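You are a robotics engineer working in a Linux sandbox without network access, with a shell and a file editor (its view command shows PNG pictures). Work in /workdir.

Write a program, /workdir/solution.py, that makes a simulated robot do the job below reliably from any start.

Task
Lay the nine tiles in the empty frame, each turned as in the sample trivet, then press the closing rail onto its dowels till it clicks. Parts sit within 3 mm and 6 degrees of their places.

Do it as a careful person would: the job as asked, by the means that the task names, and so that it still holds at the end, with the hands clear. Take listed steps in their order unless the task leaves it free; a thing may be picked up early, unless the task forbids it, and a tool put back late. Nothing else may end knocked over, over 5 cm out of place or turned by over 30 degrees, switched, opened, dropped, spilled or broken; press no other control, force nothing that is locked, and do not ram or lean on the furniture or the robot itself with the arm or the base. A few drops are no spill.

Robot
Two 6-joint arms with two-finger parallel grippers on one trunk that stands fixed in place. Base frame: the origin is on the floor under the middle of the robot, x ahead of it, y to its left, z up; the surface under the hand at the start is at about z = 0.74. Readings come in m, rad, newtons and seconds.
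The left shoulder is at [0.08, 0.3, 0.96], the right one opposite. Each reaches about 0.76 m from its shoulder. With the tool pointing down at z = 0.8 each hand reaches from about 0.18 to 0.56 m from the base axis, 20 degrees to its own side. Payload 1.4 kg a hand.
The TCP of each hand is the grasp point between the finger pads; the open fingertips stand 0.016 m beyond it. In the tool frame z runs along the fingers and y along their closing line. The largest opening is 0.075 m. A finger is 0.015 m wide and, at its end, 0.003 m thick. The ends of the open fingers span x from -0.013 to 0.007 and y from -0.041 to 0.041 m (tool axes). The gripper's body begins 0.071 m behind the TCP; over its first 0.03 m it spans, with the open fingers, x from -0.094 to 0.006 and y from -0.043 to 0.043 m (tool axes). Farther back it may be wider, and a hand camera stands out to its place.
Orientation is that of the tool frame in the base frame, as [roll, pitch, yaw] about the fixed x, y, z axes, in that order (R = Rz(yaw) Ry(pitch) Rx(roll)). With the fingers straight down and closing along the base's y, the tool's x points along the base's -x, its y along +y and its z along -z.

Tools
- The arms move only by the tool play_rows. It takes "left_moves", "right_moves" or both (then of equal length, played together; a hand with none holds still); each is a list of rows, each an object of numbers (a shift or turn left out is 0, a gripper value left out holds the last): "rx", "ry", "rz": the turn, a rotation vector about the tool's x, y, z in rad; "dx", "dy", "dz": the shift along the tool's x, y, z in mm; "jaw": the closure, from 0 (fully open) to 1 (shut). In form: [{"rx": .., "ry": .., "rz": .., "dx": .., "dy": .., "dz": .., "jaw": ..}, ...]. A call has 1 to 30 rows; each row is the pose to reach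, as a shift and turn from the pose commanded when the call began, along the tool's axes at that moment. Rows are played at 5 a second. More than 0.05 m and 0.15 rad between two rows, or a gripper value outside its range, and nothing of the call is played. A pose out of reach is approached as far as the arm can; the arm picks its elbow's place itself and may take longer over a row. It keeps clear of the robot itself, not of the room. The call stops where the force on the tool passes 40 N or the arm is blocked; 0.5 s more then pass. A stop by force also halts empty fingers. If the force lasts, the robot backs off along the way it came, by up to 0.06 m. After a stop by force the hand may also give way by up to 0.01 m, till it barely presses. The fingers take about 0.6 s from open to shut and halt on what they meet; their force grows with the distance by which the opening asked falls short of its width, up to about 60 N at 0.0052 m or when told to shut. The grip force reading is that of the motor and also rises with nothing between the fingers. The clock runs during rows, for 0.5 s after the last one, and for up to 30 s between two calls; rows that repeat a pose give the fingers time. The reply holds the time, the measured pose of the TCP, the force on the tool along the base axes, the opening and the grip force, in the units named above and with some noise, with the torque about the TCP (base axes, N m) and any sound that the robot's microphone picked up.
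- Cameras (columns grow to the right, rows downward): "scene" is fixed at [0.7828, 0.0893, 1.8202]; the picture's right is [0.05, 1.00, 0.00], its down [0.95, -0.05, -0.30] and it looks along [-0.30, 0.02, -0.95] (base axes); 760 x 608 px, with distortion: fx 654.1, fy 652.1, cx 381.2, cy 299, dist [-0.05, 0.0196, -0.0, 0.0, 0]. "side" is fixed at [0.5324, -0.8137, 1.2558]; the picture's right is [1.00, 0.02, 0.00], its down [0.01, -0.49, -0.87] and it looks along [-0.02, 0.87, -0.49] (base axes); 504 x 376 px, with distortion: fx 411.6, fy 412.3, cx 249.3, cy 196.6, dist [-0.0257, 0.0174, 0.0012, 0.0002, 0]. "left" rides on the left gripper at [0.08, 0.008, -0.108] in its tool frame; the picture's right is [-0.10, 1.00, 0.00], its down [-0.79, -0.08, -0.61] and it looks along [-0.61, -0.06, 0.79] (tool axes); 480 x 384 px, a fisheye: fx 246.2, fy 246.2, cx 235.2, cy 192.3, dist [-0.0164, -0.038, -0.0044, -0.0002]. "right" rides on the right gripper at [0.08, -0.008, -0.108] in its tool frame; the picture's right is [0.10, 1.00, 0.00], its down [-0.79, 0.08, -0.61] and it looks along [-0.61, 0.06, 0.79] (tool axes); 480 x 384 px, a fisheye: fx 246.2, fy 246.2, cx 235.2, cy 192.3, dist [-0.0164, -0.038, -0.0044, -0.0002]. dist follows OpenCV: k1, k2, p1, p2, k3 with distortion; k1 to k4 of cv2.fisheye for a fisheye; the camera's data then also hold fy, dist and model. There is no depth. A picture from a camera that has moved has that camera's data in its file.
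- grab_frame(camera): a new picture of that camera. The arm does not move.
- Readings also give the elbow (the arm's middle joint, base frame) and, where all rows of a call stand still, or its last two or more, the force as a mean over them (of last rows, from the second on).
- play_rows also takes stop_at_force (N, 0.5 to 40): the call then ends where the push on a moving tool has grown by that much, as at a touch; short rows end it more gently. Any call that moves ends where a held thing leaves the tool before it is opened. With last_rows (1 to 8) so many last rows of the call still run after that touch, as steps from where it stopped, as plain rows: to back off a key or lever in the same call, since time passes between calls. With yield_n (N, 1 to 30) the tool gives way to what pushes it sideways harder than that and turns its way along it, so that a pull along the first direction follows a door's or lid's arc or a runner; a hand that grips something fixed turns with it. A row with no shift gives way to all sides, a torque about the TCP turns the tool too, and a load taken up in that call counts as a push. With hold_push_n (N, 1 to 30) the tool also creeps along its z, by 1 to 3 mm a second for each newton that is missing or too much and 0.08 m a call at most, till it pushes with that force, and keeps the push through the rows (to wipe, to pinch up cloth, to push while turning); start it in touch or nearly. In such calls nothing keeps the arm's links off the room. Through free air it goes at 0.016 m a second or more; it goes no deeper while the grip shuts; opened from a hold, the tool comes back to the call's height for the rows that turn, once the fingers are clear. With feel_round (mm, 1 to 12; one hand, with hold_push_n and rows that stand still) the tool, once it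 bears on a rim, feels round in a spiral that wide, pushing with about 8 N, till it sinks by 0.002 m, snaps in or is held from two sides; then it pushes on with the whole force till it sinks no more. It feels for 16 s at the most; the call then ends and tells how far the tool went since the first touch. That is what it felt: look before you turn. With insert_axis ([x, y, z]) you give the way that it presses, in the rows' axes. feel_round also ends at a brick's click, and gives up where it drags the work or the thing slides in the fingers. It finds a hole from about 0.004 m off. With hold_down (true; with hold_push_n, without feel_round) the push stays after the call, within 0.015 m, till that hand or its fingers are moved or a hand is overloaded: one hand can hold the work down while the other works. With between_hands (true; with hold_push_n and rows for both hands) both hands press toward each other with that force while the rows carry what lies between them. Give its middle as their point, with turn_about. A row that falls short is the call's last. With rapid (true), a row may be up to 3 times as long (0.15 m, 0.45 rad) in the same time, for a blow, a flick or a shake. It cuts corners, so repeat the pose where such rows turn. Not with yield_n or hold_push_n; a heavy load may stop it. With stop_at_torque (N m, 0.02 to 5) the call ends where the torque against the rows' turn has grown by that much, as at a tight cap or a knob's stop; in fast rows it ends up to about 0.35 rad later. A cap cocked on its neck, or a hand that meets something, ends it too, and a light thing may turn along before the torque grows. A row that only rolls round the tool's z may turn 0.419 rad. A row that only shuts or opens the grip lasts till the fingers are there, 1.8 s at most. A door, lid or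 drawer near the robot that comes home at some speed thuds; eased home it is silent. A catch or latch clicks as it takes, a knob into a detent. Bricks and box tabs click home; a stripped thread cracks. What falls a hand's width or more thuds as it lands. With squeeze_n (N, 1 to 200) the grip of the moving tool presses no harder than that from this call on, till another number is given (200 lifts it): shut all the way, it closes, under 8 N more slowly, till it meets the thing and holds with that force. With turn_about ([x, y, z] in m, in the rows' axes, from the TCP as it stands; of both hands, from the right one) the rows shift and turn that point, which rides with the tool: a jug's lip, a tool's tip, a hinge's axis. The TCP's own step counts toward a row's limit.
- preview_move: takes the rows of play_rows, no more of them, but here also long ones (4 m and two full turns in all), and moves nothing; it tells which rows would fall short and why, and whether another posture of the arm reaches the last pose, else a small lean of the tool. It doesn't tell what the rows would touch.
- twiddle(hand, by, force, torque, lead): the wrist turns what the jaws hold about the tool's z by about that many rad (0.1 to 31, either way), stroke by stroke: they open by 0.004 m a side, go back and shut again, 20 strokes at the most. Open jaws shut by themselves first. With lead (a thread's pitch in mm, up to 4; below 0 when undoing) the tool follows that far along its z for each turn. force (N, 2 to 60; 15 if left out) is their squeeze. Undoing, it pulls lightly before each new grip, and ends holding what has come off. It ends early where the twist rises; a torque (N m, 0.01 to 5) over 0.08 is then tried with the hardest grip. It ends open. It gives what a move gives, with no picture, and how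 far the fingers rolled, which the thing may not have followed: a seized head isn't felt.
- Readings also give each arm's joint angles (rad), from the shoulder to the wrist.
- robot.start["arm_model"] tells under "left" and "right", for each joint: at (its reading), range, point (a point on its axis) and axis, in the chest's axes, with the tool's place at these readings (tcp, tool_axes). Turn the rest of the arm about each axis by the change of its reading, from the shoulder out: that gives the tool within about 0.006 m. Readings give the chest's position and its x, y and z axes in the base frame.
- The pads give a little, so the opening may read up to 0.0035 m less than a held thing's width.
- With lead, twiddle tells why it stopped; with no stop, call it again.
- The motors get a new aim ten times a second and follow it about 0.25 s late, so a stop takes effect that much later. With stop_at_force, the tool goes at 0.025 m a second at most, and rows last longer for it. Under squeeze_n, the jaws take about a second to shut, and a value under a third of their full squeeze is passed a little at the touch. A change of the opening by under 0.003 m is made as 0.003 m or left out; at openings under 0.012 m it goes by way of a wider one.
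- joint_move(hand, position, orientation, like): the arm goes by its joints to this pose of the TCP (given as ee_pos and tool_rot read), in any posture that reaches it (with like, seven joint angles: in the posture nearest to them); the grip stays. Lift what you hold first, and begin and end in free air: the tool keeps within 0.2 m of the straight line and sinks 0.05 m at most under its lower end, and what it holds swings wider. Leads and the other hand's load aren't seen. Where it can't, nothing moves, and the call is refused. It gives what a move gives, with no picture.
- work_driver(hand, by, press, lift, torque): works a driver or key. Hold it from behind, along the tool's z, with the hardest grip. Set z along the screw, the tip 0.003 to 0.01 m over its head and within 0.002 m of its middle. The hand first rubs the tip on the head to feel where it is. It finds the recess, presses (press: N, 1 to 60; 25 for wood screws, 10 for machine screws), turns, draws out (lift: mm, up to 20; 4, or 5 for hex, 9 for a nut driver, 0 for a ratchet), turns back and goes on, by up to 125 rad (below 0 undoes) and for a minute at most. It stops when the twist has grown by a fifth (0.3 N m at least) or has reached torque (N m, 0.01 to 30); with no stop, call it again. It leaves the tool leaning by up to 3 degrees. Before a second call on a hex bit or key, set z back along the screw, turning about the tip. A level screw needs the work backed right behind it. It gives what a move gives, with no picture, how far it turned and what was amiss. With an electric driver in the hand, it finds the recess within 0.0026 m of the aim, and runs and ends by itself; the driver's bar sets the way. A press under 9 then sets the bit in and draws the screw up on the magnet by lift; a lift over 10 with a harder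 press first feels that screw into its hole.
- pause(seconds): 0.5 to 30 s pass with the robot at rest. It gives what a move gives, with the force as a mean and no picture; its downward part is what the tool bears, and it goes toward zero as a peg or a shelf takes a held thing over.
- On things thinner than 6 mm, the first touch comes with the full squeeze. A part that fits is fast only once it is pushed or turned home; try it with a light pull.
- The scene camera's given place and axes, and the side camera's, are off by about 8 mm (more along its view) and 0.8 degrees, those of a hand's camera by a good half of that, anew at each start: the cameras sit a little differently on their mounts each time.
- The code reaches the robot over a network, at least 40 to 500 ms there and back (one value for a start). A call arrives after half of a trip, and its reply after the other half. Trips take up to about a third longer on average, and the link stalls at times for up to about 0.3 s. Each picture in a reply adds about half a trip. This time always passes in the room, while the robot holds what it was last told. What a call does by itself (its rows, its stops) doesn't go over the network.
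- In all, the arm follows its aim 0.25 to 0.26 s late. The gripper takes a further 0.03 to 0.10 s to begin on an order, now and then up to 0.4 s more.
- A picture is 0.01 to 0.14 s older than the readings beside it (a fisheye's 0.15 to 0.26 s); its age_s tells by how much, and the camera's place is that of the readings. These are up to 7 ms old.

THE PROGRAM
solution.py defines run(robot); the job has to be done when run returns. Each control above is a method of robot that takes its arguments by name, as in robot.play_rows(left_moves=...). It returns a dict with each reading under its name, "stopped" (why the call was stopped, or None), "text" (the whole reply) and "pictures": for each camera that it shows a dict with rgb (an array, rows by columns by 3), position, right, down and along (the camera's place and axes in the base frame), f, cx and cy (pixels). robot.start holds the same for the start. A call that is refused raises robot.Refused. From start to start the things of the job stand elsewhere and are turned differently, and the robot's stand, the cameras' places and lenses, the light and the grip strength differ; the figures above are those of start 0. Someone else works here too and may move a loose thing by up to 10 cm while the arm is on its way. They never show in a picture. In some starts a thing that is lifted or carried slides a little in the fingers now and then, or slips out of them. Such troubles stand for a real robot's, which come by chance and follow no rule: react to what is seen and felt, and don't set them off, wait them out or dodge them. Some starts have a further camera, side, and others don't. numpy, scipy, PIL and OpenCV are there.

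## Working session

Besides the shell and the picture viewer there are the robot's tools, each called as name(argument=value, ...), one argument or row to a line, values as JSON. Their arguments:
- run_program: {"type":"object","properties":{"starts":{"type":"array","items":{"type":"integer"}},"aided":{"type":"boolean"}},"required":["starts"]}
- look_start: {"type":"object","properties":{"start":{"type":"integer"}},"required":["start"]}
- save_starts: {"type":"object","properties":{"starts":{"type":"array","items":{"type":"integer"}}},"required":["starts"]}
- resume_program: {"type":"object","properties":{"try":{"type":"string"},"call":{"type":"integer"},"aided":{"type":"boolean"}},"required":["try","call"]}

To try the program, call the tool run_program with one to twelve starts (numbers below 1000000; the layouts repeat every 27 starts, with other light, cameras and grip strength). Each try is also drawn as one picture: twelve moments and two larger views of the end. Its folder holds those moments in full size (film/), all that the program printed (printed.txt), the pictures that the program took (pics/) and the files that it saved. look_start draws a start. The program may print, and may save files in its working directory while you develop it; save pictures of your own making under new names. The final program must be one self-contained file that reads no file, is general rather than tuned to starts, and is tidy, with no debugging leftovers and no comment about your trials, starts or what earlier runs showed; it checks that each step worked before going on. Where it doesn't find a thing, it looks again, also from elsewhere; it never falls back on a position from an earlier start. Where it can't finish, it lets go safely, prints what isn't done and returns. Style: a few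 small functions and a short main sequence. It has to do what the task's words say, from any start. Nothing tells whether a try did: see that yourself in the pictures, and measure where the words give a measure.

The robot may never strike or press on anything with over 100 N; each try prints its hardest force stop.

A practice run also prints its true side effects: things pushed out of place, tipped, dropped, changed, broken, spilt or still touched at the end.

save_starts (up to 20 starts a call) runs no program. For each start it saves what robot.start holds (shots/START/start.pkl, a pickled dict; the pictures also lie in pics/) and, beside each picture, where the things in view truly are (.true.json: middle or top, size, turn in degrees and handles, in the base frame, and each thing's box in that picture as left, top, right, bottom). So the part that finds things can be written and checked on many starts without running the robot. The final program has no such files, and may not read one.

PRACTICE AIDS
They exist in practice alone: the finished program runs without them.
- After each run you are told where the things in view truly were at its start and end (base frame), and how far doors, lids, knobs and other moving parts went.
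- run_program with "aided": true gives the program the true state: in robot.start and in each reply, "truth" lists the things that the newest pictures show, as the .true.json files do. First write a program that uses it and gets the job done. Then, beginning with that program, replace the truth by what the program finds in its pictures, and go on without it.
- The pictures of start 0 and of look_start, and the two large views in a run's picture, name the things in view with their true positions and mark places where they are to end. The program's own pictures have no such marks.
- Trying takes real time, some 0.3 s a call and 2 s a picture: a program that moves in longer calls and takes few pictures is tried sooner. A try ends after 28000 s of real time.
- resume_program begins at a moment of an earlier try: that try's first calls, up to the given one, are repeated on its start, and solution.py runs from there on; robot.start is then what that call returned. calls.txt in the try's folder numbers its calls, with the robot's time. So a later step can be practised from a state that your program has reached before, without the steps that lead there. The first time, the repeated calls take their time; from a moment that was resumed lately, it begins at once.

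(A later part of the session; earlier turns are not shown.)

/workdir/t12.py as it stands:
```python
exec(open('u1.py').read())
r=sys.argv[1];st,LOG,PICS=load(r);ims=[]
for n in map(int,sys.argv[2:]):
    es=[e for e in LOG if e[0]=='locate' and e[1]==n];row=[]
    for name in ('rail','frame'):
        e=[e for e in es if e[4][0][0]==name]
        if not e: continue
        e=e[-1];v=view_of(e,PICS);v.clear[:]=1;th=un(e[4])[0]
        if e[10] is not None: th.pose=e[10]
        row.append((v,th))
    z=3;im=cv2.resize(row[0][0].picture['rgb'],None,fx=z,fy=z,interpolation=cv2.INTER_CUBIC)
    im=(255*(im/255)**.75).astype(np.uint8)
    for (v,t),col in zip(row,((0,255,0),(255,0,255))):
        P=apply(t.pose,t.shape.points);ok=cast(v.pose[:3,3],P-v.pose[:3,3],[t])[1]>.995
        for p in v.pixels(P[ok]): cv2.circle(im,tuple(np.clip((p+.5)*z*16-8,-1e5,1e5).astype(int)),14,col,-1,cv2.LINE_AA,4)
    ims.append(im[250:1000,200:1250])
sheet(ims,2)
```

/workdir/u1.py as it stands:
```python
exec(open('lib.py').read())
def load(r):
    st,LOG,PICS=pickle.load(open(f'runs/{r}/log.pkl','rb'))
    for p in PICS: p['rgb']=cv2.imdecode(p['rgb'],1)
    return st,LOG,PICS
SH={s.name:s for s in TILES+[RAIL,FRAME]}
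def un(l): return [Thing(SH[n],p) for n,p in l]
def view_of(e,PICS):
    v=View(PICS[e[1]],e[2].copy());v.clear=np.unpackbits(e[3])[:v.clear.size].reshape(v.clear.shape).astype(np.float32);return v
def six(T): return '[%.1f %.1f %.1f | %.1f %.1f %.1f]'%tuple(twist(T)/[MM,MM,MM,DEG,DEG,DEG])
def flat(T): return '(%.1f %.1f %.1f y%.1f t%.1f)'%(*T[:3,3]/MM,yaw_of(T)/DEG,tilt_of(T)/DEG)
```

```bash
cd /workdir; for s in 6 13; do echo == $s; grep -E "STEP|Trying|MAP|TEXT|Not done" runs/016_start$s/printed.txt | cut -c1-200 | head -120; done
```

```text
== 6
   46 MAP frame (476.3 -51.3 750.5 y0.1 t0.0) missing [0, 0, 0, 0] call 20
   46 STEP lay_tile right blue tile (627.5 -351.0 750.5 y-34.5 t0.0) lean 30 -> (1, 1) (46.5 42.5 10.3 y0.0 t0.0)
  102 MAP frame (476.3 -51.2 750.5 y0.1 t0.0) missing [0, 0, 0, 0] call 56
  102 STEP put_down right blue tile (455.7 89.6 750.5 y-176.7 t0.0) lean 30 -> None (380.0 -220.0 750.5 y-179.9 t0.0)
  143 MAP frame (476.3 -51.3 750.5 y0.1 t0.0) missing [0, 0, 0, 0] call 74
  143 STEP lay_tile right blue tile (382.4 -212.3 750.5 y-179.8 t0.0) lean 20 -> (1, -1) (46.5 -42.5 10.3 y-90.0 t0.0)
  198 MAP frame (476.3 -51.3 750.5 y0.1 t0.0) missing [0, 0, 0, 0] call 111
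  198 STEP spread_row right frame (476.3 -51.3 750.5 y0.1 t0.0) lean 20 -> (1, 0) 
  230 MAP frame (476.5 -51.1 750.5 y0.3 t0.0) missing [0, 0, 0, 0] call 126
  230 STEP lay_tile right yellow tile (307.6 37.2 750.5 y-54.5 t0.0) lean 20 -> (1, 0) (23.5 0.0 10.3 y-90.0 t0.0)
  265 MAP frame (476.5 -51.1 750.5 y0.3 t0.0) missing [0, 0, 0, 0] call 148
  265 STEP push_home right yellow tile (500.0 -50.2 761.0 y-89.4 t0.0) lean 30 -> (1, 0) 
  300 MAP frame (476.6 -51.1 750.5 y0.3 t0.0) missing [0, 0, 0, 0] call 176
  300 STEP lay_tile right yellow tile (293.1 -180.5 750.5 y145.1 t0.0) lean 10 -> (0, -1) (-4.3 -42.5 10.3 y180.0 t0.0)
  343 MAP frame (476.6 -51.1 750.5 y0.3 t0.0) missing [0, 0, 0, 0] call 200
  343 STEP lay_tile right yellow tile (463.0 -403.4 750.5 y6.3 t0.0) lean 20 -> (0, 1) (-4.3 42.5 10.3 y0.0 t0.0)
  426 MAP frame (476.6 -51.1 750.5 y0.3 t0.0) missing [0, 0, 0, 0] call 265
  426 STEP spread_row right frame (476.6 -51.1 750.5 y0.3 t0.0) lean 20 -> (0, 0) 
  455 MAP frame (476.6 -51.1 750.5 y0.3 t0.0) missing [0, 0, 0, 0] call 282
  455 STEP lay_tile left green tile (429.0 287.1 750.5 y-1.0 t0.0) lean 20 -> (0, 0) (-27.3 0.0 10.3 y0.0 t0.0)
  524 MAP frame (476.6 -51.1 750.5 y0.3 t0.0) missing [0, 0, 0, 0] call 335
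  524 STEP push_home right green tile (448.1 -52.0 761.0 y0.3 t0.0) lean 30 -> (0, 0) 
  561 MAP frame (476.6 -51.1 750.5 y0.3 t0.0) missing [0, 0, 0, 0] call 356
  561 STEP lay_tile left blue tile (465.7 160.7 750.5 y-167.4 t0.0) lean 30 -> (-1, -1) (-55.0 -42.5 10.3 y180.0 t0.0)
  609 MAP frame (476.6 -51.1 750.5 y0.3 t0.0) missing [0, 0, 0, 0] call 390
  609 STEP push_home right blue tile (425.4 -94.0 761.0 y-179.8 t0.0) lean 30 -> (-1, -1) 
  637 MAP frame (476.6 -51.1 750.5 y0.3 t0.0) missing [0, 0, 0, 0] call 402
  637 STEP put_down left blue tile (623.3 182.2 750.5 y-67.3 t0.0) lean 38 -> None (300.0 0.0 750.5 y-179.9 t0.0)
  678 MAP frame (476.6 -51.1 750.5 y0.3 t0.0) missing [0, 0, 0, 0] call 418
  678 STEP lay_tile right blue tile (314.5 5.7 750.5 y-179.5 t0.0) lean 20 -> (-1, 1) (-55.0 42.5 10.3 y90.0 t0.0)
  715 MAP frame (476.6 -51.1 750.5 y0.3 t0.0) missing [0, 0, 0, 0] call 442
  715 STEP spread_row right frame (476.6 -51.1 750.5 y0.3 t0.0) lean 20 -> (-1, 0) 
  744 MAP frame (476.6 -51.1 750.5 y0.3 t0.0) missing [0, 0, 0, 0] call 458
  744 STEP lay_tile left yellow tile (264.3 246.6 750.5 y18.7 t0.0) lean 20 -> (-1, 0) (-78.0 0.0 10.3 y90.0 t0.0)
  791 MAP frame (476.6 -51.1 750.5 y0.3 t0.0) missing [0, 0, 0, 0] call 492
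  791 STEP push_home right yellow tile (397.1 -50.1 761.0 y88.6 t0.0) lean 30 -> (-1, 0) 
  822 MAP frame (476.6 -51.1 750.5 y0.3 t0.0) missing [0, 0, 0, 0] call 510
  822 STEP push_home right yellow tile (425.2 -50.7 761.0 y90.9 t0.0) lean 30 -> (-1, 0) 
  855 MAP frame (476.6 -51.1 750.5 y0.3 t0.0) missing [0, 0, 0, 0] call 524
  855 STEP push_home right blue tile (424.9 -0.9 761.0 y91.3 t0.0) lean 30 -> (-1, 1) 
  894 MAP frame (476.6 -51.1 750.5 y0.3 t0.0) missing [0, 0, 0, 0] call 539
  894 STEP set_rail right rail (467.3 -275.6 750.0 y22.6 t0.0) lean 0 -> None (-84.3 0.0 10.7 y90.0 t0.0)
Trying again: the rail does not show in the fingers.
  957 MAP frame (476.6 -51.1 750.5 y0.3 t0.0) missing [0, 0, 0, 0] call 567
  957 STEP push_home right blue tile (424.8 -0.5 761.0 y90.4 t0.0) lean 30 -> (-1, 1) 
  998 MAP frame (476.6 -51.1 750.5 y0.3 t0.0) missing [0, 0, 0, 0] call 584
  998 STEP push_home right blue tile (424.8 -1.1 761.0 y91.5 t0.0) lean 30 -> (-1, 1) 
 1038 MAP frame (476.6 -51.1 750.5 y0.3 t0.0) missing [0, 0, 0, 0] call 600
 1038 STEP push_home right blue tile (424.9 -0.8 761.0 y91.2 t0.0) lean 30 -> (-1, 1) 
 1079 MAP frame (476.6 -51.1 750.5 y0.3 t0.0) missing [0, 0, 0, 0] call 616
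 1079 STEP set_rail right rail (231.0 -5.9 750.0 y-0.1 t0.0) lean 0 -> None (-84.3 0.0 10.7 y90.0 t0.0)
 1226 MAP frame (476.6 -51.1 750.5 y0.3 t0.0) missing [0, 0, 0, 0] call 712
 1226 STEP press_rail right frame (476.6 -51.1 750.5 y0.3 t0.0) lean 0 -> None 
Trying again: the rail is not on its dowels.
 1260 MAP frame (476.6 -51.1 750.5 y0.3 t0.0) missing [0, 0, 0, 0] call 725
 1260 STEP push_home right blue tile (424.7 -1.1 761.0 y90.6 t0.0) lean 30 -> (-1, 1) 
Trying again: the blue tile does not lie in its cell.
 1298 MAP frame (476.6 -51.1 750.5 y0.3 t0.0) missing [0, 0, 0, 0] call 739
 1298 STEP set_rail right rail (395.0 -60.7 770.0 y90.4 t7.5) lean 0 -> None (-84.3 0.0 10.7 y90.0 t0.0)
Trying again: the rail does not go onto its dowels.
 1492 MAP frame (476.6 -51.1 750.5 y0.3 t0.0) missing [0, 0, 0, 0] call 863
 1492 STEP set_rail right rail (258.7 -3.9 750.0 y-90.1 t0.0) lean 0 -> None (-84.3 0.0 10.7 y-90.0 t0.0)
Trying again: the rail does not show in the fingers.
 1570 MAP frame (476.6 -51.1 750.5 y0.3 t0.0) missing [0, 0, 0, 0] call 901
 1570 STEP set_rail left rail (261.6 -2.8 750.0 y0.5 t0.0) lean 0 -> None (-84.3 0.0 10.7 y-90.0 t0.0)
Trying again: the rail does not show in the fingers.
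 1634 MAP frame (476.6 -51.1 750.5 y0.3 t0.0) missing [0, 0, 0, 0] call 928
 1634 STEP push_home right blue tile (425.0 -1.0 761.0 y91.5 t0.0) lean 30 -> (-1, 1) 
 1674 MAP frame (476.6 -51.1 750.5 y0.3 t0.0) missing [0, 0, 0, 0] call 944
 1674 STEP put_down left rail (220.2 -3.2 750.0 y0.3 t0.0) lean 0 -> None (260.0 0.0 750.0 y-89.9 t0.0)
 1697    TEXT 954 ['stopped in row 6 (left hand): the held thing left the tool; the commanded pose is now the measured one']
Trying again: the left arm stopped: stopped in row 6 (left hand): the held thing left the tool; the commanded pose is now the measured one.
 1722 MAP frame (476.6 -51.1 750.5 y0.3 t0.0) missing [0, 0, 0, 0] call 963
 1722 STEP push_home right blue tile (424.6 -0.6 761.0 y91.1 t0.0) lean 30 -> (-1, 1) 
 1762 MAP frame (476.6 -51.1 750.5 y0.3 t0.0) missing [0, 0, 0, 0] call 978
 1762 STEP set_rail right rail (227.4 -1.5 750.0 y1.0 t0.0) lean 0 -> None (-84.3 0.0 10.7 y90.0 t0.0)
Trying again: the rail does not show in the fingers.
 1826 MAP frame (476.6 -51.1 750.5 y0.3 t0.0) missing [0, 0, 0, 0] call 1005
 1826 STEP set_rail right rail (233.0 -2.1 750.0 y0.4 t0.0) lean 0 -> None (-84.3 0.0 10.7 y90.0 t0.0)
Trying again: the rail does not show in the fingers.
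 1889 MAP frame (476.6 -51.1 750.5 y0.3 t0.0) missing [0, 0, 0, 0] call 1032
 1889 STEP set_rail right rail (241.8 -3.0 750.0 y0.8 t0.0) lean 0 -> None (-84.3 0.0 10.7 y90.0 t0.0)
Trying again: the rail does not go onto its dowels.
 2087 MAP frame (476.6 -51.1 750.5 y0.3 t0.0) missing [0, 0, 0, 0] call 1154
 2087 STEP set_rail right rail (272.6 7.4 750.0 y-4.8 t0.0) lean 0 -> None (-84.3 0.0 10.7 y90.0 t0.0)
Trying again: the rail does not show in the fingers.
 2154 MAP frame (476.6 -51.1 750.5 y0.3 t0.0) missing [0, 0, 0, 0] call 1183
 2154 STEP put_down left rail (220.6 -1.6 750.0 y2.0 t0.0) lean 0 -> None (360.0 200.0 750.0 y0.1 t0.0)
Trying again: the rail does not lie where it was.
 2239 MAP frame (460.8 -46.6 750.5 y0.4 t0.0) missing [0, 0, 0, 0] call 1210
 2239 STEP drag right rail (566.7 -52.8 750.0 y89.2 t0.0) lean 25 -> None (589.7 -72.1 750.0 y89.2 t0.0)
 2294 MAP frame (460.8 -46.6 750.5 y0.4 t0.0) missing [0, 0, 0, 0] call 1232
 2294 STEP drag left rail (566.5 -52.8 750.0 y-90.8 t0.0) lean 40 -> None (589.5 -72.1 750.0 y-90.8 t0.0)
 2348 MAP frame (460.8 -46.6 750.5 y0.4 t0.0) missing [0, 0, 0, 0] call 1253
 2348 STEP drag left rail (566.0 -52.8 750.0 y89.6 t0.0) lean 40 -> None (589.0 -72.1 750.0 y89.6 t0.0)
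 2389 MAP frame (460.8 -46.6 750.5 y0.4 t0.0) missing [0, 0, 0, 0] call 1267
 2389 STEP drag left rail (565.9 -52.7 750.0 y89.7 t0.0) lean 25 -> None (588.9 -33.4 750.0 y89.7 t0.0)
 2437 MAP frame (460.8 -46.6 750.5 y0.4 t0.0) missing [0, 0, 0, 0] call 1287
 2437 STEP drag left rail (565.9 -52.8 750.0 y89.8 t0.0) lean 25 -> None (580.9 -26.8 750.0 y89.8 t0.0)
Trying again: the left arm does not reach a place.
 2474 MAP frame (460.8 -46.6 750.5 y0.4 t0.0) missing [0, 0, 0, 0] call 1301
 2474 STEP push_home right blue tile (408.6 4.5 761.0 y89.3 t0.0) lean 30 -> (-1, 1) 
 2521 MAP frame (460.8 -46.6 750.5 y0.4 t0.0) missing [0, 0, 0, 0] call 1321
 2521 STEP drag left rail (565.8 -53.0 750.0 y89.7 t0.0) lean 25 -> None (580.8 -27.0 750.0 y89.7 t0.0)
 2564 MAP frame (460.8 -46.6 750.5 y0.4 t0.0) missing [0, 0, 0, 0] call 1337
 2564 STEP drag left rail (565.9 -52.9 750.0 y89.7 t0.0) lean 25 -> None (580.9 -26.9 750.0 y89.7 t0.0)
Trying again: the left arm does not reach a place.
 2601 MAP frame (460.8 -46.6 750.5 y0.4 t0.0) missing [0, 0, 0, 0] call 1351
 2601 STEP drag left rail (565.9 -53.2 750.0 y89.7 t0.0) lean 25 -> None (580.9 -27.2 750.0 y89.7 t0.0)
 2643 MAP frame (460.8 -46.6 750.5 y0.4 t0.0) missing [0, 0, 0, 0] call 1367
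 2643 STEP drag left rail (565.9 -53.2 750.0 y89.8 t0.0) lean 25 -> None (580.9 -27.2 750.0 y89.8 t0.0)
 2684 MAP frame (460.8 -46.6 750.5 y0.4 t0.0) missing [0, 0, 0, 0] call 1382
 2684 STEP drag left rail (565.8 -52.7 750.0 y89.8 t0.0) lean 25 -> None (580.8 -26.7 750.0 y89.8 t0.0)
 2724 MAP frame (460.8 -46.6 750.5 y0.4 t0.0) missing [0, 0, 0, 0] call 1396
 2724 STEP drag left rail (565.9 -52.9 750.0 y89.7 t0.0) lean 25 -> None (580.9 -27.0 750.0 y89.7 t0.0)
 2764 MAP frame (460.8 -46.6 750.5 y0.4 t0.0) missing [0, 0, 0, 0] call 1410
 2764 STEP drag left rail (565.9 -53.1 750.0 y89.5 t0.0) lean 25 -> None (580.9 -27.1 750.0 y89.5 t0.0)
 2811 MAP frame (460.8 -46.6 750.5 y0.4 t0.0) missing [0, 0, 0, 0] call 1430
 2811 STEP drag right rail (565.8 -53.1 750.0 y89.9 t0.0) lean 25 -> None (588.8 -72.4 750.0 y89.9 t0.0)
 2867 MAP frame (460.8 -46.6 750.5 y0.4 t0.0) missing [0, 0, 0, 0] call 1452
== 13
   47 MAP frame (478.8 -47.2 750.5 y0.0 t0.0) missing [0, 0, 0, 0] call 20
   47 STEP lay_tile right blue tile (600.6 -327.3 750.5 y-20.9 t0.0) lean 20 -> (1, 1) (46.5 42.5 10.3 y0.0 t0.0)
  103 MAP frame (478.8 -46.6 750.5 y0.0 t0.0) missing [0, 0, 0, 0] call 54
  103 STEP put_down right blue tile (335.7 -102.5 750.5 y-170.3 t0.0) lean 20 -> None (420.0 -240.0 750.5 y-179.9 t0.0)
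  140 MAP frame (478.9 -46.7 750.5 y0.0 t0.0) missing [0, 0, 0, 0] call 71
  140 STEP lay_tile right blue tile (418.1 -236.4 750.5 y-179.9 t0.0) lean 20 -> (1, -1) (46.5 -42.5 10.3 y-90.0 t0.0)
  183 MAP frame (478.9 -46.7 750.5 y0.0 t0.0) missing [0, 0, 0, 0] call 97
  183 STEP spread_row right frame (478.9 -46.7 750.5 y0.0 t0.0) lean 20 -> (1, 0) 
  218 MAP frame (478.6 -50.2 750.5 y0.4 t0.0) missing [0, 0, 0, 0] call 118
  218 STEP lay_tile right yellow tile (389.7 112.0 750.5 y-14.6 t0.0) lean 20 -> (1, 0) (23.5 0.0 10.3 y-90.0 t0.0)
Trying again: the yellow tile does not lie where it was.
  245 MAP frame (478.8 -50.0 750.5 y0.3 t0.0) missing [0, 0, 0, 0] call 127
  245 STEP lay_tile right yellow tile (321.6 72.2 750.5 y-14.3 t0.0) lean 20 -> (1, 0) (23.5 0.0 10.3 y-90.0 t0.0)
  311 MAP frame (478.8 -50.0 750.5 y0.3 t0.0) missing [0, 0, 0, 0] call 176
  311 STEP push_home right yellow tile (501.5 -48.8 761.0 y-89.2 t0.0) lean 30 -> (1, 0) 
  346 MAP frame (478.9 -49.7 750.5 y0.1 t0.0) missing [0, 0, 0, 0] call 203
  346 STEP lay_tile right yellow tile (545.7 -218.5 750.5 y161.7 t0.0) lean 20 -> (0, -1) (-4.3 -42.5 10.3 y180.0 t0.0)
  389 MAP frame (478.8 -50.5 750.5 y0.2 t0.0) missing [0, 0, 0, 0] call 229
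  389 STEP lay_tile right yellow tile (324.6 -201.6 750.5 y39.2 t0.0) lean 20 -> (0, 1) (-4.3 42.5 10.3 y0.0 t0.0)
  475 MAP frame (478.8 -50.5 750.5 y0.2 t0.0) missing [0, 0, 0, 0] call 294
  475 STEP spread_row right frame (478.8 -50.5 750.5 y0.2 t0.0) lean 20 -> (0, 0) 
  506 MAP frame (478.5 -49.7 750.5 y0.4 t0.0) missing [0, 0, 0, 0] call 312
  506 STEP lay_tile left green tile (520.3 105.6 750.5 y33.0 t0.0) lean 20 -> (0, 0) (-27.3 0.0 10.3 y0.0 t0.0)
  543 MAP frame (478.5 -49.7 750.5 y0.4 t0.0) missing [0, 0, 0, 0] call 335
  543 STEP push_home right green tile (450.7 -51.0 761.0 y0.1 t0.0) lean 30 -> (0, 0) 
  577 MAP frame (479.4 -49.2 750.5 y-0.3 t0.0) missing [0, 0, 0, 0] call 351
  577 STEP lay_tile left blue tile (642.5 213.9 750.5 y149.7 t0.0) lean 30 -> (-1, -1) (-55.0 -42.5 10.3 y180.0 t0.0)
Trying again: the left arm does not reach a place.
  631 MAP frame (476.4 -155.9 750.5 y18.9 t0.0) missing [0, 0, 0, 0] call 378
  631 STEP lay_tile right blue tile (364.8 177.6 750.5 y179.4 t0.0) lean 30 -> (-1, 1) (-55.0 42.5 10.3 y90.0 t0.0)
  687 MAP frame (476.3 -155.2 750.5 y18.5 t0.0) missing [0, 0, 0, 0] call 412
  687 STEP put_down left blue tile (546.5 347.0 750.5 y77.6 t0.0) lean 30 -> None (320.0 0.0 750.5 y-89.9 t0.0)
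Trying again: the left arm does not reach a place.
  734 MAP frame (476.5 -155.1 750.5 y18.5 t0.0) missing [0, 0, 0, 0] call 434
  734 STEP put_down left blue tile (358.0 183.3 750.5 y0.6 t0.0) lean 10 -> None (320.0 0.0 750.5 y-89.9 t0.0)
  776 MAP frame (476.4 -155.0 750.5 y18.5 t0.0) missing [0, 0, 0, 0] call 450
  776 STEP lay_tile right blue tile (319.2 5.8 750.5 y-90.3 t0.0) lean 20 -> (-1, -1) (-55.0 -42.5 10.3 y180.0 t0.0)
  811 MAP frame (476.4 -155.0 750.5 y18.5 t0.0) missing [0, 0, 0, 0] call 471
  811 STEP spread_row right frame (476.4 -155.0 750.5 y18.5 t0.0) lean 20 -> (-1, 0) 
  840 MAP frame (476.4 -155.8 750.5 y18.8 t0.0) missing [0, 0, 0, 0] call 484
  840 STEP put_down left yellow tile (414.6 262.6 750.5 y-94.8 t0.0) lean 10 -> None (320.0 0.0 750.5 y-179.9 t0.0)
  881 MAP frame (476.4 -155.9 750.5 y18.8 t0.0) missing [0, 0, 0, 0] call 501
  881 STEP lay_tile right yellow tile (322.6 8.5 750.5 y179.5 t0.0) lean 20 -> (-1, 0) (-78.0 0.0 10.3 y90.0 t0.0)
  920 MAP frame (476.4 -155.9 750.5 y18.8 t0.0) missing [0, 0, 0, 0] call 526
  920 STEP push_home right yellow tile (402.6 -181.1 761.0 y109.1 t0.0) lean 30 -> (-1, 0) 
  956 MAP frame (476.4 -155.8 750.5 y18.8 t0.0) missing [0, 0, 0, 0] call 543
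  956 STEP push_home right blue tile (444.5 -221.1 761.0 y-161.4 t0.0) lean 30 -> (-1, -1) 
  970 MAP frame (476.4 -155.8 750.5 y18.8 t0.0) missing [0, 0, 0, 0] call 550
  970 STEP push_home right yellow tile (427.4 -172.7 761.0 y108.8 t0.0) lean 30 -> (-1, 0) 
 1000 MAP frame (476.4 -155.8 750.5 y18.8 t0.0) missing [0, 0, 0, 0] call 563
 1000 STEP push_home right yellow tile (427.4 -172.6 761.0 y108.8 t0.0) lean 30 -> (-1, 0) 
 1037 MAP frame (476.5 -156.0 750.5 y18.9 t0.0) missing [0, 0, 0, 0] call 578
 1037 STEP push_home right yellow tile (427.4 -172.6 761.0 y109.0 t0.0) lean 30 -> (-1, 0) 
 1073 MAP frame (476.4 -155.7 750.5 y18.9 t0.0) missing [0, 0, 0, 0] call 593
 1073 STEP push_home right yellow tile (427.3 -172.5 761.0 y109.0 t0.0) lean 30 -> (-1, 0) 
 1107 MAP frame (476.4 -155.8 750.5 y18.8 t0.0) missing [0, 0, 0, 0] call 606
 1107 STEP push_home right yellow tile (427.4 -172.5 761.0 y108.7 t0.0) lean 30 -> (-1, 0) 
 1141 MAP frame (476.4 -155.9 750.5 y18.9 t0.0) missing [0, 0, 0, 0] call 619
 1141 STEP push_home right yellow tile (427.4 -172.6 761.0 y109.1 t0.0) lean 30 -> (-1, 0) 
 1178 MAP frame (476.4 -155.8 750.5 y18.7 t0.0) missing [0, 0, 0, 0] call 634
 1178 STEP push_home right yellow tile (427.4 -172.3 761.0 y108.8 t0.0) lean 30 -> (-1, 0) 
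 1213 MAP frame (476.4 -155.8 750.5 y18.9 t0.0) missing [0, 0, 0, 0] call 648
 1213 STEP push_home right yellow tile (427.4 -172.3 761.0 y109.0 t0.0) lean 30 -> (-1, 0) 
 1248 MAP frame (476.4 -155.8 750.5 y18.8 t0.0) missing [0, 0, 0, 0] call 661
 1248 STEP push_home right yellow tile (427.5 -172.7 761.0 y108.9 t0.0) lean 30 -> (-1, 0) 
 1283 MAP frame (476.5 -156.2 750.5 y18.9 t0.0) missing [0, 0, 0, 0] call 675
 1283 STEP push_home right yellow tile (427.7 -173.4 761.0 y109.0 t0.0) lean 30 -> (-1, 0) 
 1317 MAP frame (476.4 -156.1 750.5 y18.9 t0.0) missing [0, 0, 0, 0] call 688
 1317 STEP push_home right yellow tile (427.5 -172.7 761.0 y109.1 t0.0) lean 30 -> (-1, 0) 
 1350 MAP frame (476.4 -155.8 750.5 y18.9 t0.0) missing [0, 0, 0, 0] call 701
 1350 STEP push_home right yellow tile (427.4 -172.6 761.0 y109.0 t0.0) lean 30 -> (-1, 0) 
 1384 MAP frame (476.4 -155.8 750.5 y18.9 t0.0) missing [0, 0, 0, 0] call 714
 1384 STEP push_home right yellow tile (427.3 -172.2 761.0 y109.1 t0.0) lean 30 -> (-1, 0) 
 1418 MAP frame (476.4 -155.9 750.5 y18.8 t0.0) missing [0, 0, 0, 0] call 727
 1418 STEP push_home right blue tile (444.4 -221.2 761.0 y-161.4 t0.0) lean 30 -> (-1, -1) 
 1432 MAP frame (476.4 -155.9 750.5 y18.8 t0.0) missing [0, 0, 0, 0] call 734
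 1432 STEP push_home right yellow tile (427.4 -172.8 761.0 y108.9 t0.0) lean 30 -> (-1, 0) 
 1461 MAP frame (476.4 -155.8 750.5 y18.9 t0.0) missing [0, 0, 0, 0] call 746
 1461 STEP push_home right yellow tile (427.4 -172.4 761.0 y109.1 t0.0) lean 30 -> (-1, 0) 
 1495 MAP frame (476.4 -155.9 750.5 y18.8 t0.0) missing [0, 0, 0, 0] call 759
 1495 STEP push_home right blue tile (444.5 -221.4 761.0 y-161.3 t0.0) lean 30 -> (-1, -1) 
 1510 MAP frame (476.4 -155.9 750.5 y18.8 t0.0) missing [0, 0, 0, 0] call 766
 1510 STEP push_home right yellow tile (427.5 -173.0 761.0 y108.9 t0.0) lean 30 -> (-1, 0) 
 1538 MAP frame (476.4 -155.8 750.5 y18.9 t0.0) missing [0, 0, 0, 0] call 778
 1538 STEP push_home right yellow tile (427.4 -172.6 761.0 y108.8 t0.0) lean 30 -> (-1, 0) 
 1572 MAP frame (476.4 -155.8 750.5 y18.8 t0.0) missing [0, 0, 0, 0] call 791
 1572 STEP push_home right yellow tile (427.4 -172.2 761.0 y108.9 t0.0) lean 30 -> (-1, 0) 
 1608 MAP frame (476.4 -155.7 750.5 y18.7 t0.0) missing [0, 0, 0, 0] call 806
 1608 STEP push_home right yellow tile (427.3 -172.4 761.0 y108.9 t0.0) lean 30 -> (-1, 0) 
 1645 MAP frame (476.4 -155.7 750.5 y18.8 t0.0) missing [0, 0, 0, 0] call 821
 1645 STEP push_home right yellow tile (427.3 -172.5 761.0 y108.9 t0.0) lean 30 -> (-1, 0) 
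 1678 MAP frame (476.4 -155.9 750.5 y18.9 t0.0) missing [0, 0, 0, 0] call 834
 1678 STEP push_home right yellow tile (427.6 -173.0 761.0 y108.9 t0.0) lean 30 -> (-1, 0) 
 1716 MAP frame (476.4 -155.9 750.5 y18.9 t0.0) missing [0, 0, 0, 0] call 850
 1716 STEP push_home right yellow tile (427.4 -172.4 761.0 y108.9 t0.0) lean 30 -> (-1, 0) 
 1750 MAP frame (476.3 -155.8 750.5 y18.9 t0.0) missing [0, 0, 0, 0] call 863
 1750 STEP push_home right yellow tile (427.3 -172.4 761.0 y109.1 t0.0) lean 30 -> (-1, 0) 
 1785 MAP frame (476.4 -155.8 750.5 y18.9 t0.0) missing [0, 0, 0, 0] call 877
 1785 STEP push_home right yellow tile (427.4 -172.4 761.0 y108.9 t0.0) lean 30 -> (-1, 0) 
 1820 MAP frame (476.4 -155.8 750.5 y18.9 t0.0) missing [0, 0, 0, 0] call 891
 1820 STEP push_home right blue tile (444.4 -221.2 761.0 y-161.6 t0.0) lean 30 -> (-1, -1) 
 1837 MAP frame (476.4 -155.8 750.5 y18.9 t0.0) missing [0, 0, 0, 0] call 899
 1837 STEP push_home right yellow tile (427.3 -172.7 761.0 y109.2 t0.0) lean 30 -> (-1, 0) 
 1867 MAP frame (476.4 -155.9 750.5 y18.9 t0.0) missing [0, 0, 0, 0] call 912
 1867 STEP push_home right blue tile (444.5 -221.3 761.0 y-161.5 t0.0) lean 30 -> (-1, -1) 
 1886 MAP frame (476.4 -155.9 750.5 y18.9 t0.0) missing [0, 0, 0, 0] call 922
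 1886 STEP push_home right yellow tile (427.5 -172.9 761.0 y109.0 t0.0) lean 30 -> (-1, 0) 
 1916 MAP frame (476.3 -155.8 750.5 y18.9 t0.0) missing [0, 0, 0, 0] call 935
 1916 STEP push_home right yellow tile (427.5 -172.6 761.0 y108.9 t0.0) lean 30 -> (-1, 0) 
 1952 MAP frame (476.4 -156.0 750.5 y18.9 t0.0) missing [0, 0, 0, 0] call 949
 1952 STEP push_home right yellow tile (427.4 -172.6 761.0 y109.1 t0.0) lean 30 -> (-1, 0) 
 1986 MAP frame (476.4 -155.9 750.5 y18.8 t0.0) missing [0, 0, 0, 0] call 962
 1986 STEP push_home right yellow tile (427.4 -172.7 761.0 y109.0 t0.0) lean 30 -> (-1, 0) 
 2020 MAP frame (476.4 -155.8 750.5 y18.8 t0.0) missing [0, 0, 0, 0] call 975
 2020 STEP push_home right blue tile (444.4 -221.0 761.0 y-161.6 t0.0) lean 30 -> (-1, -1) 
 2038 MAP frame (476.4 -155.8 750.5 y18.8 t0.0) missing [0, 0, 0, 0] call 984
 2038 STEP push_home right yellow tile (427.4 -172.6 761.0 y109.0 t0.0) lean 30 -> (-1, 0) 
 2068 MAP frame (476.4 -155.7 750.5 y18.8 t0.0) missing [0, 0, 0, 0] call 997
 2068 STEP push_home right yellow tile (427.3 -172.3 761.0 y109.0 t0.0) lean 30 -> (-1, 0) 
 2102 MAP frame (476.4 -155.8 750.5 y18.9 t0.0) missing [0, 0, 0, 0] call 1010
```

```bash
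cd /workdir; awk '$1>=570 && $1<=640' runs/016_start13/printed.txt | cut -c1-220; echo ======; awk '$1>=890 && $1<=960' runs/016_start6/printed.txt | cut -c1-220
```

```text
  570     p98 frame ag 0.95 [0.3 2.6 1.0 | 0.0 -0.3 0.4]
  570     p98 green tile ag 0.91 [-3.3 -0.3 2.0 | -0.2 0.1 -0.5]
  570    tile (0.7 0.9 10.5 y0.2 t0.0) tips [-38.   -2.   55.7]
  570 STATE at call 349
  577 MAP frame (479.4 -49.2 750.5 y-0.3 t0.0) missing [0, 0, 0, 0] call 351
  577 STEP lay_tile left blue tile (642.5 213.9 750.5 y149.7 t0.0) lean 30 -> (-1, -1) (-55.0 -42.5 10.3 y180.0 t0.0)
  589     p100 blue tile ag 0.93 [-5.9 -0.5 -2.5 | -0.0 -0.3 0.4]
  591     p101 blue tile ag 0.86 [-1.8 -0.4 -0.4 | 0.1 0.0 -0.1]
  603     p102 blue tile ag 0.84 [3.8 0.2 -4.0 | -0.5 -0.8 0.6]
  603    grip (9.2 -0.3 -0.6 y177.5 t149.2) gap 48.8 F 31.0
  608     p103 blue tile ag 0.74 [-0.7 0.0 -0.5 | 0.2 -0.4 0.1]
  608    grip (10.0 -0.4 -0.2 y178.0 t148.8) gap 48.8 F 31.4
  608     p103 frame ag 0.74 NOT FOUND
  608     p103 frame ag 0.38 [1.7 -113.8 1.2 | -0.3 3.1 12.5]
  608    held vs goal [ 11.9 133.5  25.5   2.7  -2.4 -12.4]
  631 STATE at call 377
  631 MAP frame (476.4 -155.9 750.5 y18.9 t0.0) missing [0, 0, 0, 0] call 378
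  631 STEP lay_tile right blue tile (364.8 177.6 750.5 y179.4 t0.0) lean 30 -> (-1, 1) (-55.0 42.5 10.3 y90.0 t0.0)
======
  894 MAP frame (476.6 -51.1 750.5 y0.3 t0.0) missing [0, 0, 0, 0] call 539
  894 STEP set_rail right rail (467.3 -275.6 750.0 y22.6 t0.0) lean 0 -> None (-84.3 0.0 10.7 y90.0 t0.0)
  900     p158 rail ag 0.99 [-0.5 -3.9 3.4 | 0.4 3.2 0.5]
  902     p159 rail ag 0.56 [28.2 0.5 -0.5 | -0.0 -0.1 0.1]
  904    gap asked 41.0 got 40.9 F 0.1
  912     p160 rail ag 0.46 [12.5 0.0 0.2 | 0.0 -0.5 0.4]
  912    grip (-12.6 0.1 -5.6 y9.0 t179.5) gap 16.1 F 31.5
  916     p161 rail ag 0.26 NOT FOUND
  931    gap asked 33.1 got 33.1 F 0.0
  942 STATE at call 562
  950     p163 frame ag 0.98 [0.4 1.9 5.2 | 0.5 -4.4 -0.0]
  950     p163 blue tile ag 0.86 [0.9 -0.5 0.5 | -0.5 -2.5 0.1]
  950     p163 yellow tile ag 0.91 [0.5 -1.7 -2.3 | -0.4 0.1 0.0]
  950     p163 blue tile ag 0.89 [0.3 -0.5 -1.3 | 1.8 0.5 -0.5]
  950    tile (-49.6 -51.6 10.5 y179.6 t0.0) (-48.5 0.8 10.5 y89.9 t0.0) (-51.5 50.9 10.5 y90.1 t0.0) tips [-125.8   -0.9   65.6]
  957 MAP frame (476.6 -51.1 750.5 y0.3 t0.0) missing [0, 0, 0, 0] call 567
  957 STEP push_home right blue tile (424.8 -0.5 761.0 y90.4 t0.0) lean 30 -> (-1, 1) 
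```

```bash
cd /workdir; awk '$1>=1079 && $1<=1300' runs/016_start6/printed.txt | cut -c1-220; ls runs/016_start6
```

```text
 1079 MAP frame (476.6 -51.1 750.5 y0.3 t0.0) missing [0, 0, 0, 0] call 616
 1079 STEP set_rail right rail (231.0 -5.9 750.0 y-0.1 t0.0) lean 0 -> None (-84.3 0.0 10.7 y90.0 t0.0)
 1086     p176 rail ag 0.87 [-10.9 -2.1 8.1 | 1.1 3.5 1.4]
 1088     p177 rail ag 0.86 [0.3 0.1 1.4 | 0.7 1.2 0.1]
 1090    gap asked 41.0 got 40.9 F 0.0
 1098     p178 rail ag 0.54 [18.4 -0.3 -1.1 | -0.0 -2.0 0.6]
 1098    grip (16.4 0.2 -5.0 y-0.4 t178.0) gap 16.2 F 26.1
 1104     p179 rail ag 0.79 [-17.9 0.0 -1.1 | 0.1 0.3 -0.0]
 1104    grip (34.4 0.2 -3.7 y6.0 t178.3) gap 16.2 F 26.3
 1104     p179 frame ag 0.93 [8.2 2.5 -5.1 | 2.9 -0.9 -1.1]
 1104    held vs goal [ -5.7 -17.3  39.6  -2.7   0.8   1.1]
 1109     p180 rail ag 0.75 [0.9 0.3 -1.0 | 0.2 -0.1 -0.1]
 1109    grip (33.4 -0.1 -2.8 y18.7 t178.2) gap 16.2 F 25.4
 1109     p180 frame ag 0.98 [-0.4 2.1 0.4 | 0.4 -0.0 0.3]
 1109    held vs goal [-0.1 -1.4 15.  -0.2  0.3 -0.3]
 1111     p181 rail ag 0.73 [0.1 0.1 -0.9 | 0.1 -0.5 -0.1]
 1111    grip (33.3 -0.1 -2.2 y19.8 t177.7) gap 16.2 F 25.5
 1111     p181 frame ag 0.94 [0.5 0.9 0.3 | -0.0 0.1 0.3]
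 1111    held vs goal [-0.4 -1.  14.7  0.2  0.2 -0.3]
 1121     p182 rail ag 0.74 [0.3 0.1 -0.2 | 0.0 0.3 -0.1]
 1121    grip (33.0 -0.2 -1.9 y23.7 t178.0) gap 16.2 F 25.8
 1121     p182 frame ag 0.98 [-2.2 -0.6 -0.8 | -0.1 -0.1 -0.2]
 1121    held vs goal [ 1.8  0.4 11.4 -0.3  0.1  0.2]
 1122     p183 rail ag 0.74 [0.5 0.1 -0.5 | -0.1 -0.0 -0.0]
 1122    grip (32.5 -0.2 -1.3 y20.8 t178.0) gap 16.2 F 26.3
 1122     p183 frame ag 1.00 [1.1 0.5 0.5 | -0.2 -0.1 -0.1]
 1122    held vs goal [-0.8 -1.6 17.  -0.5  0.2  0. ]
 1126     p184 rail ag 0.73 [-0.4 -0.0 0.0 | 0.1 -0.3 -0.1]
 1126    grip (32.9 -0.2 -1.5 y22.4 t177.7) gap 16.2 F 26.4
 1126     p184 frame ag 0.98 [-0.0 -0.4 -0.4 | -0.0 -0.0 0.0]
 1126    held vs goal [-0.7 -0.3 16.6  0.3  0.4 -0.1]
 1136     p185 rail ag 0.65 [-1.0 -0.3 2.0 | -1.7 1.1 0.2]
 1136    grip (34.0 0.1 -2.8 y-95.0 t178.3) gap 16.2 F 26.1
 1136     p185 frame ag 0.98 [0.4 0.6 -1.1 | 0.3 0.3 0.1]
 1136    held vs goal [ 1.9  2.1 13.6 -0.9 -2.6  0.2]
 1137     p186 rail ag 0.59 [-0.3 -5.0 0.6 | 0.7 0.1 3.4]
 1137    grip (34.6 3.1 -3.4 y-56.3 t178.8) gap 16.2 F 25.2
 1137     p186 frame ag 0.78 [2.9 -1.9 0.7 | 0.2 0.2 0.0]
 1137    held vs goal [ 4.   1.3 20.2 -1.2 -1.6  3.5]
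 1140     p187 rail ag 0.53 [0.7 1.1 -0.0 | 0.5 0.4 -0.7]
 1140    grip (33.8 2.4 -3.2 y-3.2 t179.4) gap 16.2 F 26.2
 1140     p187 frame ag 0.98 [-0.6 -0.1 -0.7 | -0.0 0.0 0.1]
 1140    held vs goal [-1.4  1.4 17.1 -0.7  0.5 -0.8]
 1148     p188 rail ag 0.57 [0.0 3.8 0.5 | -0.4 0.3 -2.6]
 1148    grip (33.8 0.1 -3.5 y-102.0 t179.5) gap 16.2 F 26.4
 1148     p188 frame ag 0.96 [0.3 -0.2 0.9 | 0.0 -0.2 -0.1]
 1148    held vs goal [-4.3 -0.7 17.3 -1.5  0.5 -2.5]
 1150     p189 rail ag 0.58 [0.9 0.1 -0.6 | -0.1 0.2 0.0]
 1150    grip (32.9 -0.0 -2.8 y-153.6 t179.5) gap 16.2 F 26.0
 1150     p189 frame ag 0.98 [0.2 0.5 0.4 | 0.1 0.0 -0.0]
 1150    held vs goal [-0.9  0.7 14.9 -0.3  0.1 -0.1]
 1160     p190 rail ag 0.56 [0.0 0.2 -0.7 | 0.3 0.3 -0.2]
 1160    grip (32.9 -0.2 -1.9 y83.1 t179.7) gap 16.2 F 26.0
 1160     p190 frame ag 1.00 [0.3 1.6 -0.8 | 0.2 0.2 0.5]
 1160    held vs goal [-1.6  2.5 11.7 -0.1 -0.2 -0.6]
 1162     p191 rail ag 0.75 [0.9 0.0 -0.3 | 0.3 0.3 -0.0]
 1162    grip (32.1 -0.2 -1.4 y-12.6 t179.5) gap 16.2 F 25.9
 1162     p191 frame ag 1.00 [0.8 -2.6 0.3 | 0.2 0.3 0.1]
 1162    held vs goal [-0.6  4.9 16.7 -0.7 -0.  -0.4]
 1164     p192 rail ag 0.58 [0.2 0.1 -0.6 | 0.3 -0.3 -0.0]
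 1164    grip (31.8 -0.3 -1.0 y-95.6 t179.6) gap 16.2 F 26.2
 1164     p192 frame ag 0.98 [0.5 0.4 0.3 | 0.1 -0.0 0.1]
 1164    held vs goal [-1.3 -0.2 15.   0.1  0.3 -0. ]
 1174     p193 rail ag 0.73 [1.0 0.2 -0.2 | 0.5 1.6 -0.2]
 1174    grip (30.9 -0.4 0.1 y-48.2 t178.0) gap 16.2 F 26.2
 1174     p193 frame ag 1.00 [-4.6 0.5 1.7 | -0.3 -0.3 0.0]
 1174    held vs goal [ 5.6  3.   7.3 -0.4  0.4 -0.4]
 1176     p194 rail ag 0.71 [-0.2 -0.1 0.3 | 0.5 0.1 0.1]
 1176    grip (31.0 -0.4 -0.2 y-68.8 t177.7) gap 16.2 F 26.0
 1176     p194 frame ag 0.98 [0.8 -0.1 -0.1 | -0.1 0.1 0.0]
 1176    held vs goal [-2.1 -0.5 17.3 -1.5  1.4 -0.2]
 1178     p195 rail ag 0.74 [-0.1 0.0 0.1 | 0.0 0.0 0.0]
 1178    grip (31.1 -0.4 -0.3 y-69.0 t177.6) gap 16.2 F 25.5
 1178     p195 frame ag 1.00 [-0.1 -0.7 -0.9 | 0.1 -0.0 -0.1]
 1178    held vs goal [-0.3 -0.  17.1 -0.3 -0.  -0. ]
 1188     p196 rail ag 0.76 [2.7 0.5 -2.9 | -0.3 0.1 -0.2]
 1188    grip (28.4 -0.8 2.7 y-53.8 t177.7) gap 16.2 F 25.2
 1188     p196 frame ag 1.00 [0.2 0.3 0.6 | 0.0 -0.0 0.0]
 1188    held vs goal [ 0.4  5.1  4.9  0.3 -0.8 -0.2]
 1190     p197 rail ag 0.77 [-0.2 -0.1 0.6 | -0.6 0.2 0.1]
 1190    grip (28.6 -0.7 2.2 y-22.6 t177.7) gap 16.2 F 25.8
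 1190     p197 frame ag 1.00 [1.1 -1.2 0.1 | -0.0 0.1 -0.4]
 1190    held vs goal [-0.9  3.3 14.8  0.1 -1.   0.1]
 1197     p198 rail ag 0.58 [-1.1 -0.1 0.6 | -0.7 -0.2 0.0]
 1197    grip (29.7 -0.6 1.5 y14.3 t177.9) gap 16.2 F 26.2
 1197     p198 frame ag 1.00 [-0.2 -0.2 -0.5 | 0.1 -0.1 0.0]
 1197    held vs goal [-0.1 -0.3 18.   0.4 -1.   0.1]
 1204     p199 rail ag 0.59 [1.6 0.3 -1.8 | 2.5 -0.3 -0.1]
 1204    grip (28.1 -0.7 3.2 y-103.5 t177.2) gap 16.2 F 26.1
 1204     p199 frame ag 1.00 [-0.7 0.7 -0.1 | -0.1 0.1 0.1]
 1204    held vs goal [ 0.4  1.9 14.2  0.9  1.4 -0.1]
 1206     p200 rail ag 0.75 [0.2 0.0 0.0 | -1.1 0.1 0.0]
 1206    grip (27.9 -0.8 3.2 y-62.6 t177.8) gap 16.2 F 25.8
 1206     p200 frame ag 1.00 [-0.8 0.9 0.0 | -0.0 -0.0 0.3]
 1206    held vs goal [ 0.8 -0.9 15.8 -0.6 -0.4 -0.6]
 1210     p201 rail ag 0.73 [0.2 -0.0 0.3 | -0.7 0.3 0.1]
 1210    grip (27.6 -0.8 3.1 y-22.8 t177.7) gap 16.2 F 26.0
 1210     p201 frame ag 1.00 [0.3 -0.3 0.1 | 0.0 0.0 -0.1]
 1210    held vs goal [-0.1  1.1 15.6 -0.4 -0.6  0. ]
 1212     p202 rail ag 0.62 [-0.7 0.0 -0.3 | 0.4 -0.6 -0.1]
 1212    grip (28.4 -0.7 3.1 y-56.4 t178.2) gap 16.2 F 25.8
 1212     p202 frame ag 1.00 [1.0 -1.3 -0.2 | 0.0 -0.1 -0.2]
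 1212    held vs goal [-0.4  0.9 15.1  0.8  0.3  0.3]
 1222     p203 rail ag 0.71 [2.0 0.2 -1.9 | 0.2 -0.2 0.1]
 1222    grip (26.3 -0.9 4.9 y-71.9 t178.3) gap 16.2 F 26.3
 1222     p203 frame ag 1.00 [-0.0 3.6 -0.4 | -0.1 -0.2 0.2]
 1222    held vs goal [ 1.   0.   4.5  0.5 -0.2 -0.2]
 1226 STATE at call 712
 1226 MAP frame (476.6 -51.1 750.5 y0.3 t0.0) missing [0, 0, 0, 0] call 712
 1226 STEP press_rail right frame (476.6 -51.1 750.5 y0.3 t0.0) lean 0 -> None 
 1234     p204 frame ag 0.52 [0.7 -6.8 -0.2 | 0.0 0.2 -0.1]
 1234     p204 rail ag 0.97 [-7.3 -2.2 8.1 | -6.7 -0.3 -0.3]
 1245 STATE at call 720
 1253     p206 frame ag 0.50 [0.2 1.3 3.3 | -0.2 -3.3 0.1]
 1253     p206 blue tile ag 0.92 [1.0 -0.6 0.3 | -0.7 -4.5 -0.3]
 1253     p206 yellow tile ag 0.92 [0.4 -1.2 -2.4 | 2.8 -0.4 -0.2]
 1253     p206 blue tile ag 0.92 [-0.1 -0.1 -0.3 | 4.6 0.0 -0.7]
 1253    tile (-50.2 -51.8 10.5 y179.2 t0.0) (-49.2 0.2 10.5 y89.5 t0.0) (-51.6 50.3 10.5 y90.3 t0.0) tips [-125.6   -2.5   63.6]
 1253     p206 rail ag 0.99 [-0.9 -0.6 0.5 | 1.2 -0.5 0.2]
 1260 MAP frame (476.6 -51.1 750.5 y0.3 t0.0) missing [0, 0, 0, 0] call 725
 1260 STEP push_home right blue tile (424.7 -1.1 761.0 y90.6 t0.0) lean 30 -> (-1, 1) 
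 1271     p207 frame ag 0.42 [2.8 -1.2 0.2 | 0.4 3.4 -0.3]
 1271     p207 blue tile ag 0.00 NOT FOUND
 1271     p207 blue tile ag 0.00 NOT FOUND
 1282 STATE at call 734
 1291     p209 frame ag 0.46 [-1.7 1.7 -2.2 | -1.5 0.0 -0.3]
 1291     p209 yellow tile ag 0.91 [0.2 -0.9 -0.2 | 1.2 0.4 0.9]
 1291     p209 blue tile ag 0.89 [-0.3 1.0 -0.0 | -0.7 -1.3 1.6]
 1291     p209 yellow tile ag 0.95 [-0.8 -2.8 -2.5 | -2.5 -1.1 0.7]
 1291    tile (0.9 50.3 10.5 y0.3 t0.0) (-49.8 -52.8 10.5 y-179.3 t0.0) (-48.9 -0.9 10.5 y90.0 t0.0) tips [-127.3   -3.1   63.4]
 1291     p209 blue tile ag 0.98 [-0.6 -1.1 -0.3 | 0.4 -1.0 0.4]
 1291     p209 rail ag 0.98 [-1.0 0.2 -1.9 | -1.9 -0.5 0.1]
 1298 MAP frame (476.6 -51.1 750.5 y0.3 t0.0) missing [0, 0, 0, 0] call 739
 1298 STEP set_rail right rail (395.0 -60.7 770.0 y90.4 t7.5) lean 0 -> None (-84.3 0.0 10.7 y90.0 t0.0)
calls.txt
film
film.png
log.pkl
pics
printed.txt
solution.py
states.pkl
```

```bash
cd /workdir; cat lib.py; timeout 200 python3 t12.py 016_start6 159 160 161 178 179 180; ls v | head
```

```text
import pickle,glob,json,time,sys
for _f in sorted(glob.glob('/workdir/src/[a-y]_*.py')): exec(compile(open(_f).read(),_f,'exec'))
np.set_printoptions(precision=1,suppress=True,linewidth=200)
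def overlay(view,things,z=2,col=(0,255,0)):
    im=cv2.resize(view.picture['rgb'],None,fx=z,fy=z,interpolation=cv2.INTER_CUBIC)
    m=cv2.resize(view.clear,None,fx=z,fy=z)<.5; im[m]=(im[m]*[1,.7,.7]).astype(np.uint8)
    for t in things:
        P=apply(t.pose,t.shape.points);ok=cast(view.pose[:3,3],P-view.pose[:3,3],things)[1]>.995
        for p in view.pixels(P[ok]): cv2.circle(im,tuple(np.clip((p+.5)*z*16-8,-1e5,1e5).astype(int)),10,col,-1,cv2.LINE_AA,4)
    return im
def sheet(ims,n,name='v/a.png'):
    h=max(i.shape[0] for i in ims);w=max(i.shape[1] for i in ims)
    ims=[np.pad(i,((0,h-i.shape[0]),(0,w-i.shape[1]),(0,0))) for i in ims];ims+=[ims[0]*0]*(-len(ims)%n)
    cv2.imwrite(name,np.vstack([np.hstack(ims[i:i+n]) for i in range(0,len(ims),n)])[:,:,::-1])
def truth_of(s):
    T={}
    for f in sorted(glob.glob(f'shots/{s}/pics/*.true.json')):
        for t in json.load(open(f))['things']: T[(t['name'],tuple(t['centre']))]=t
    return list(T.values())
a.png
b.png
m1.png
m2.png
m3.png
m4.png
m5.png
```

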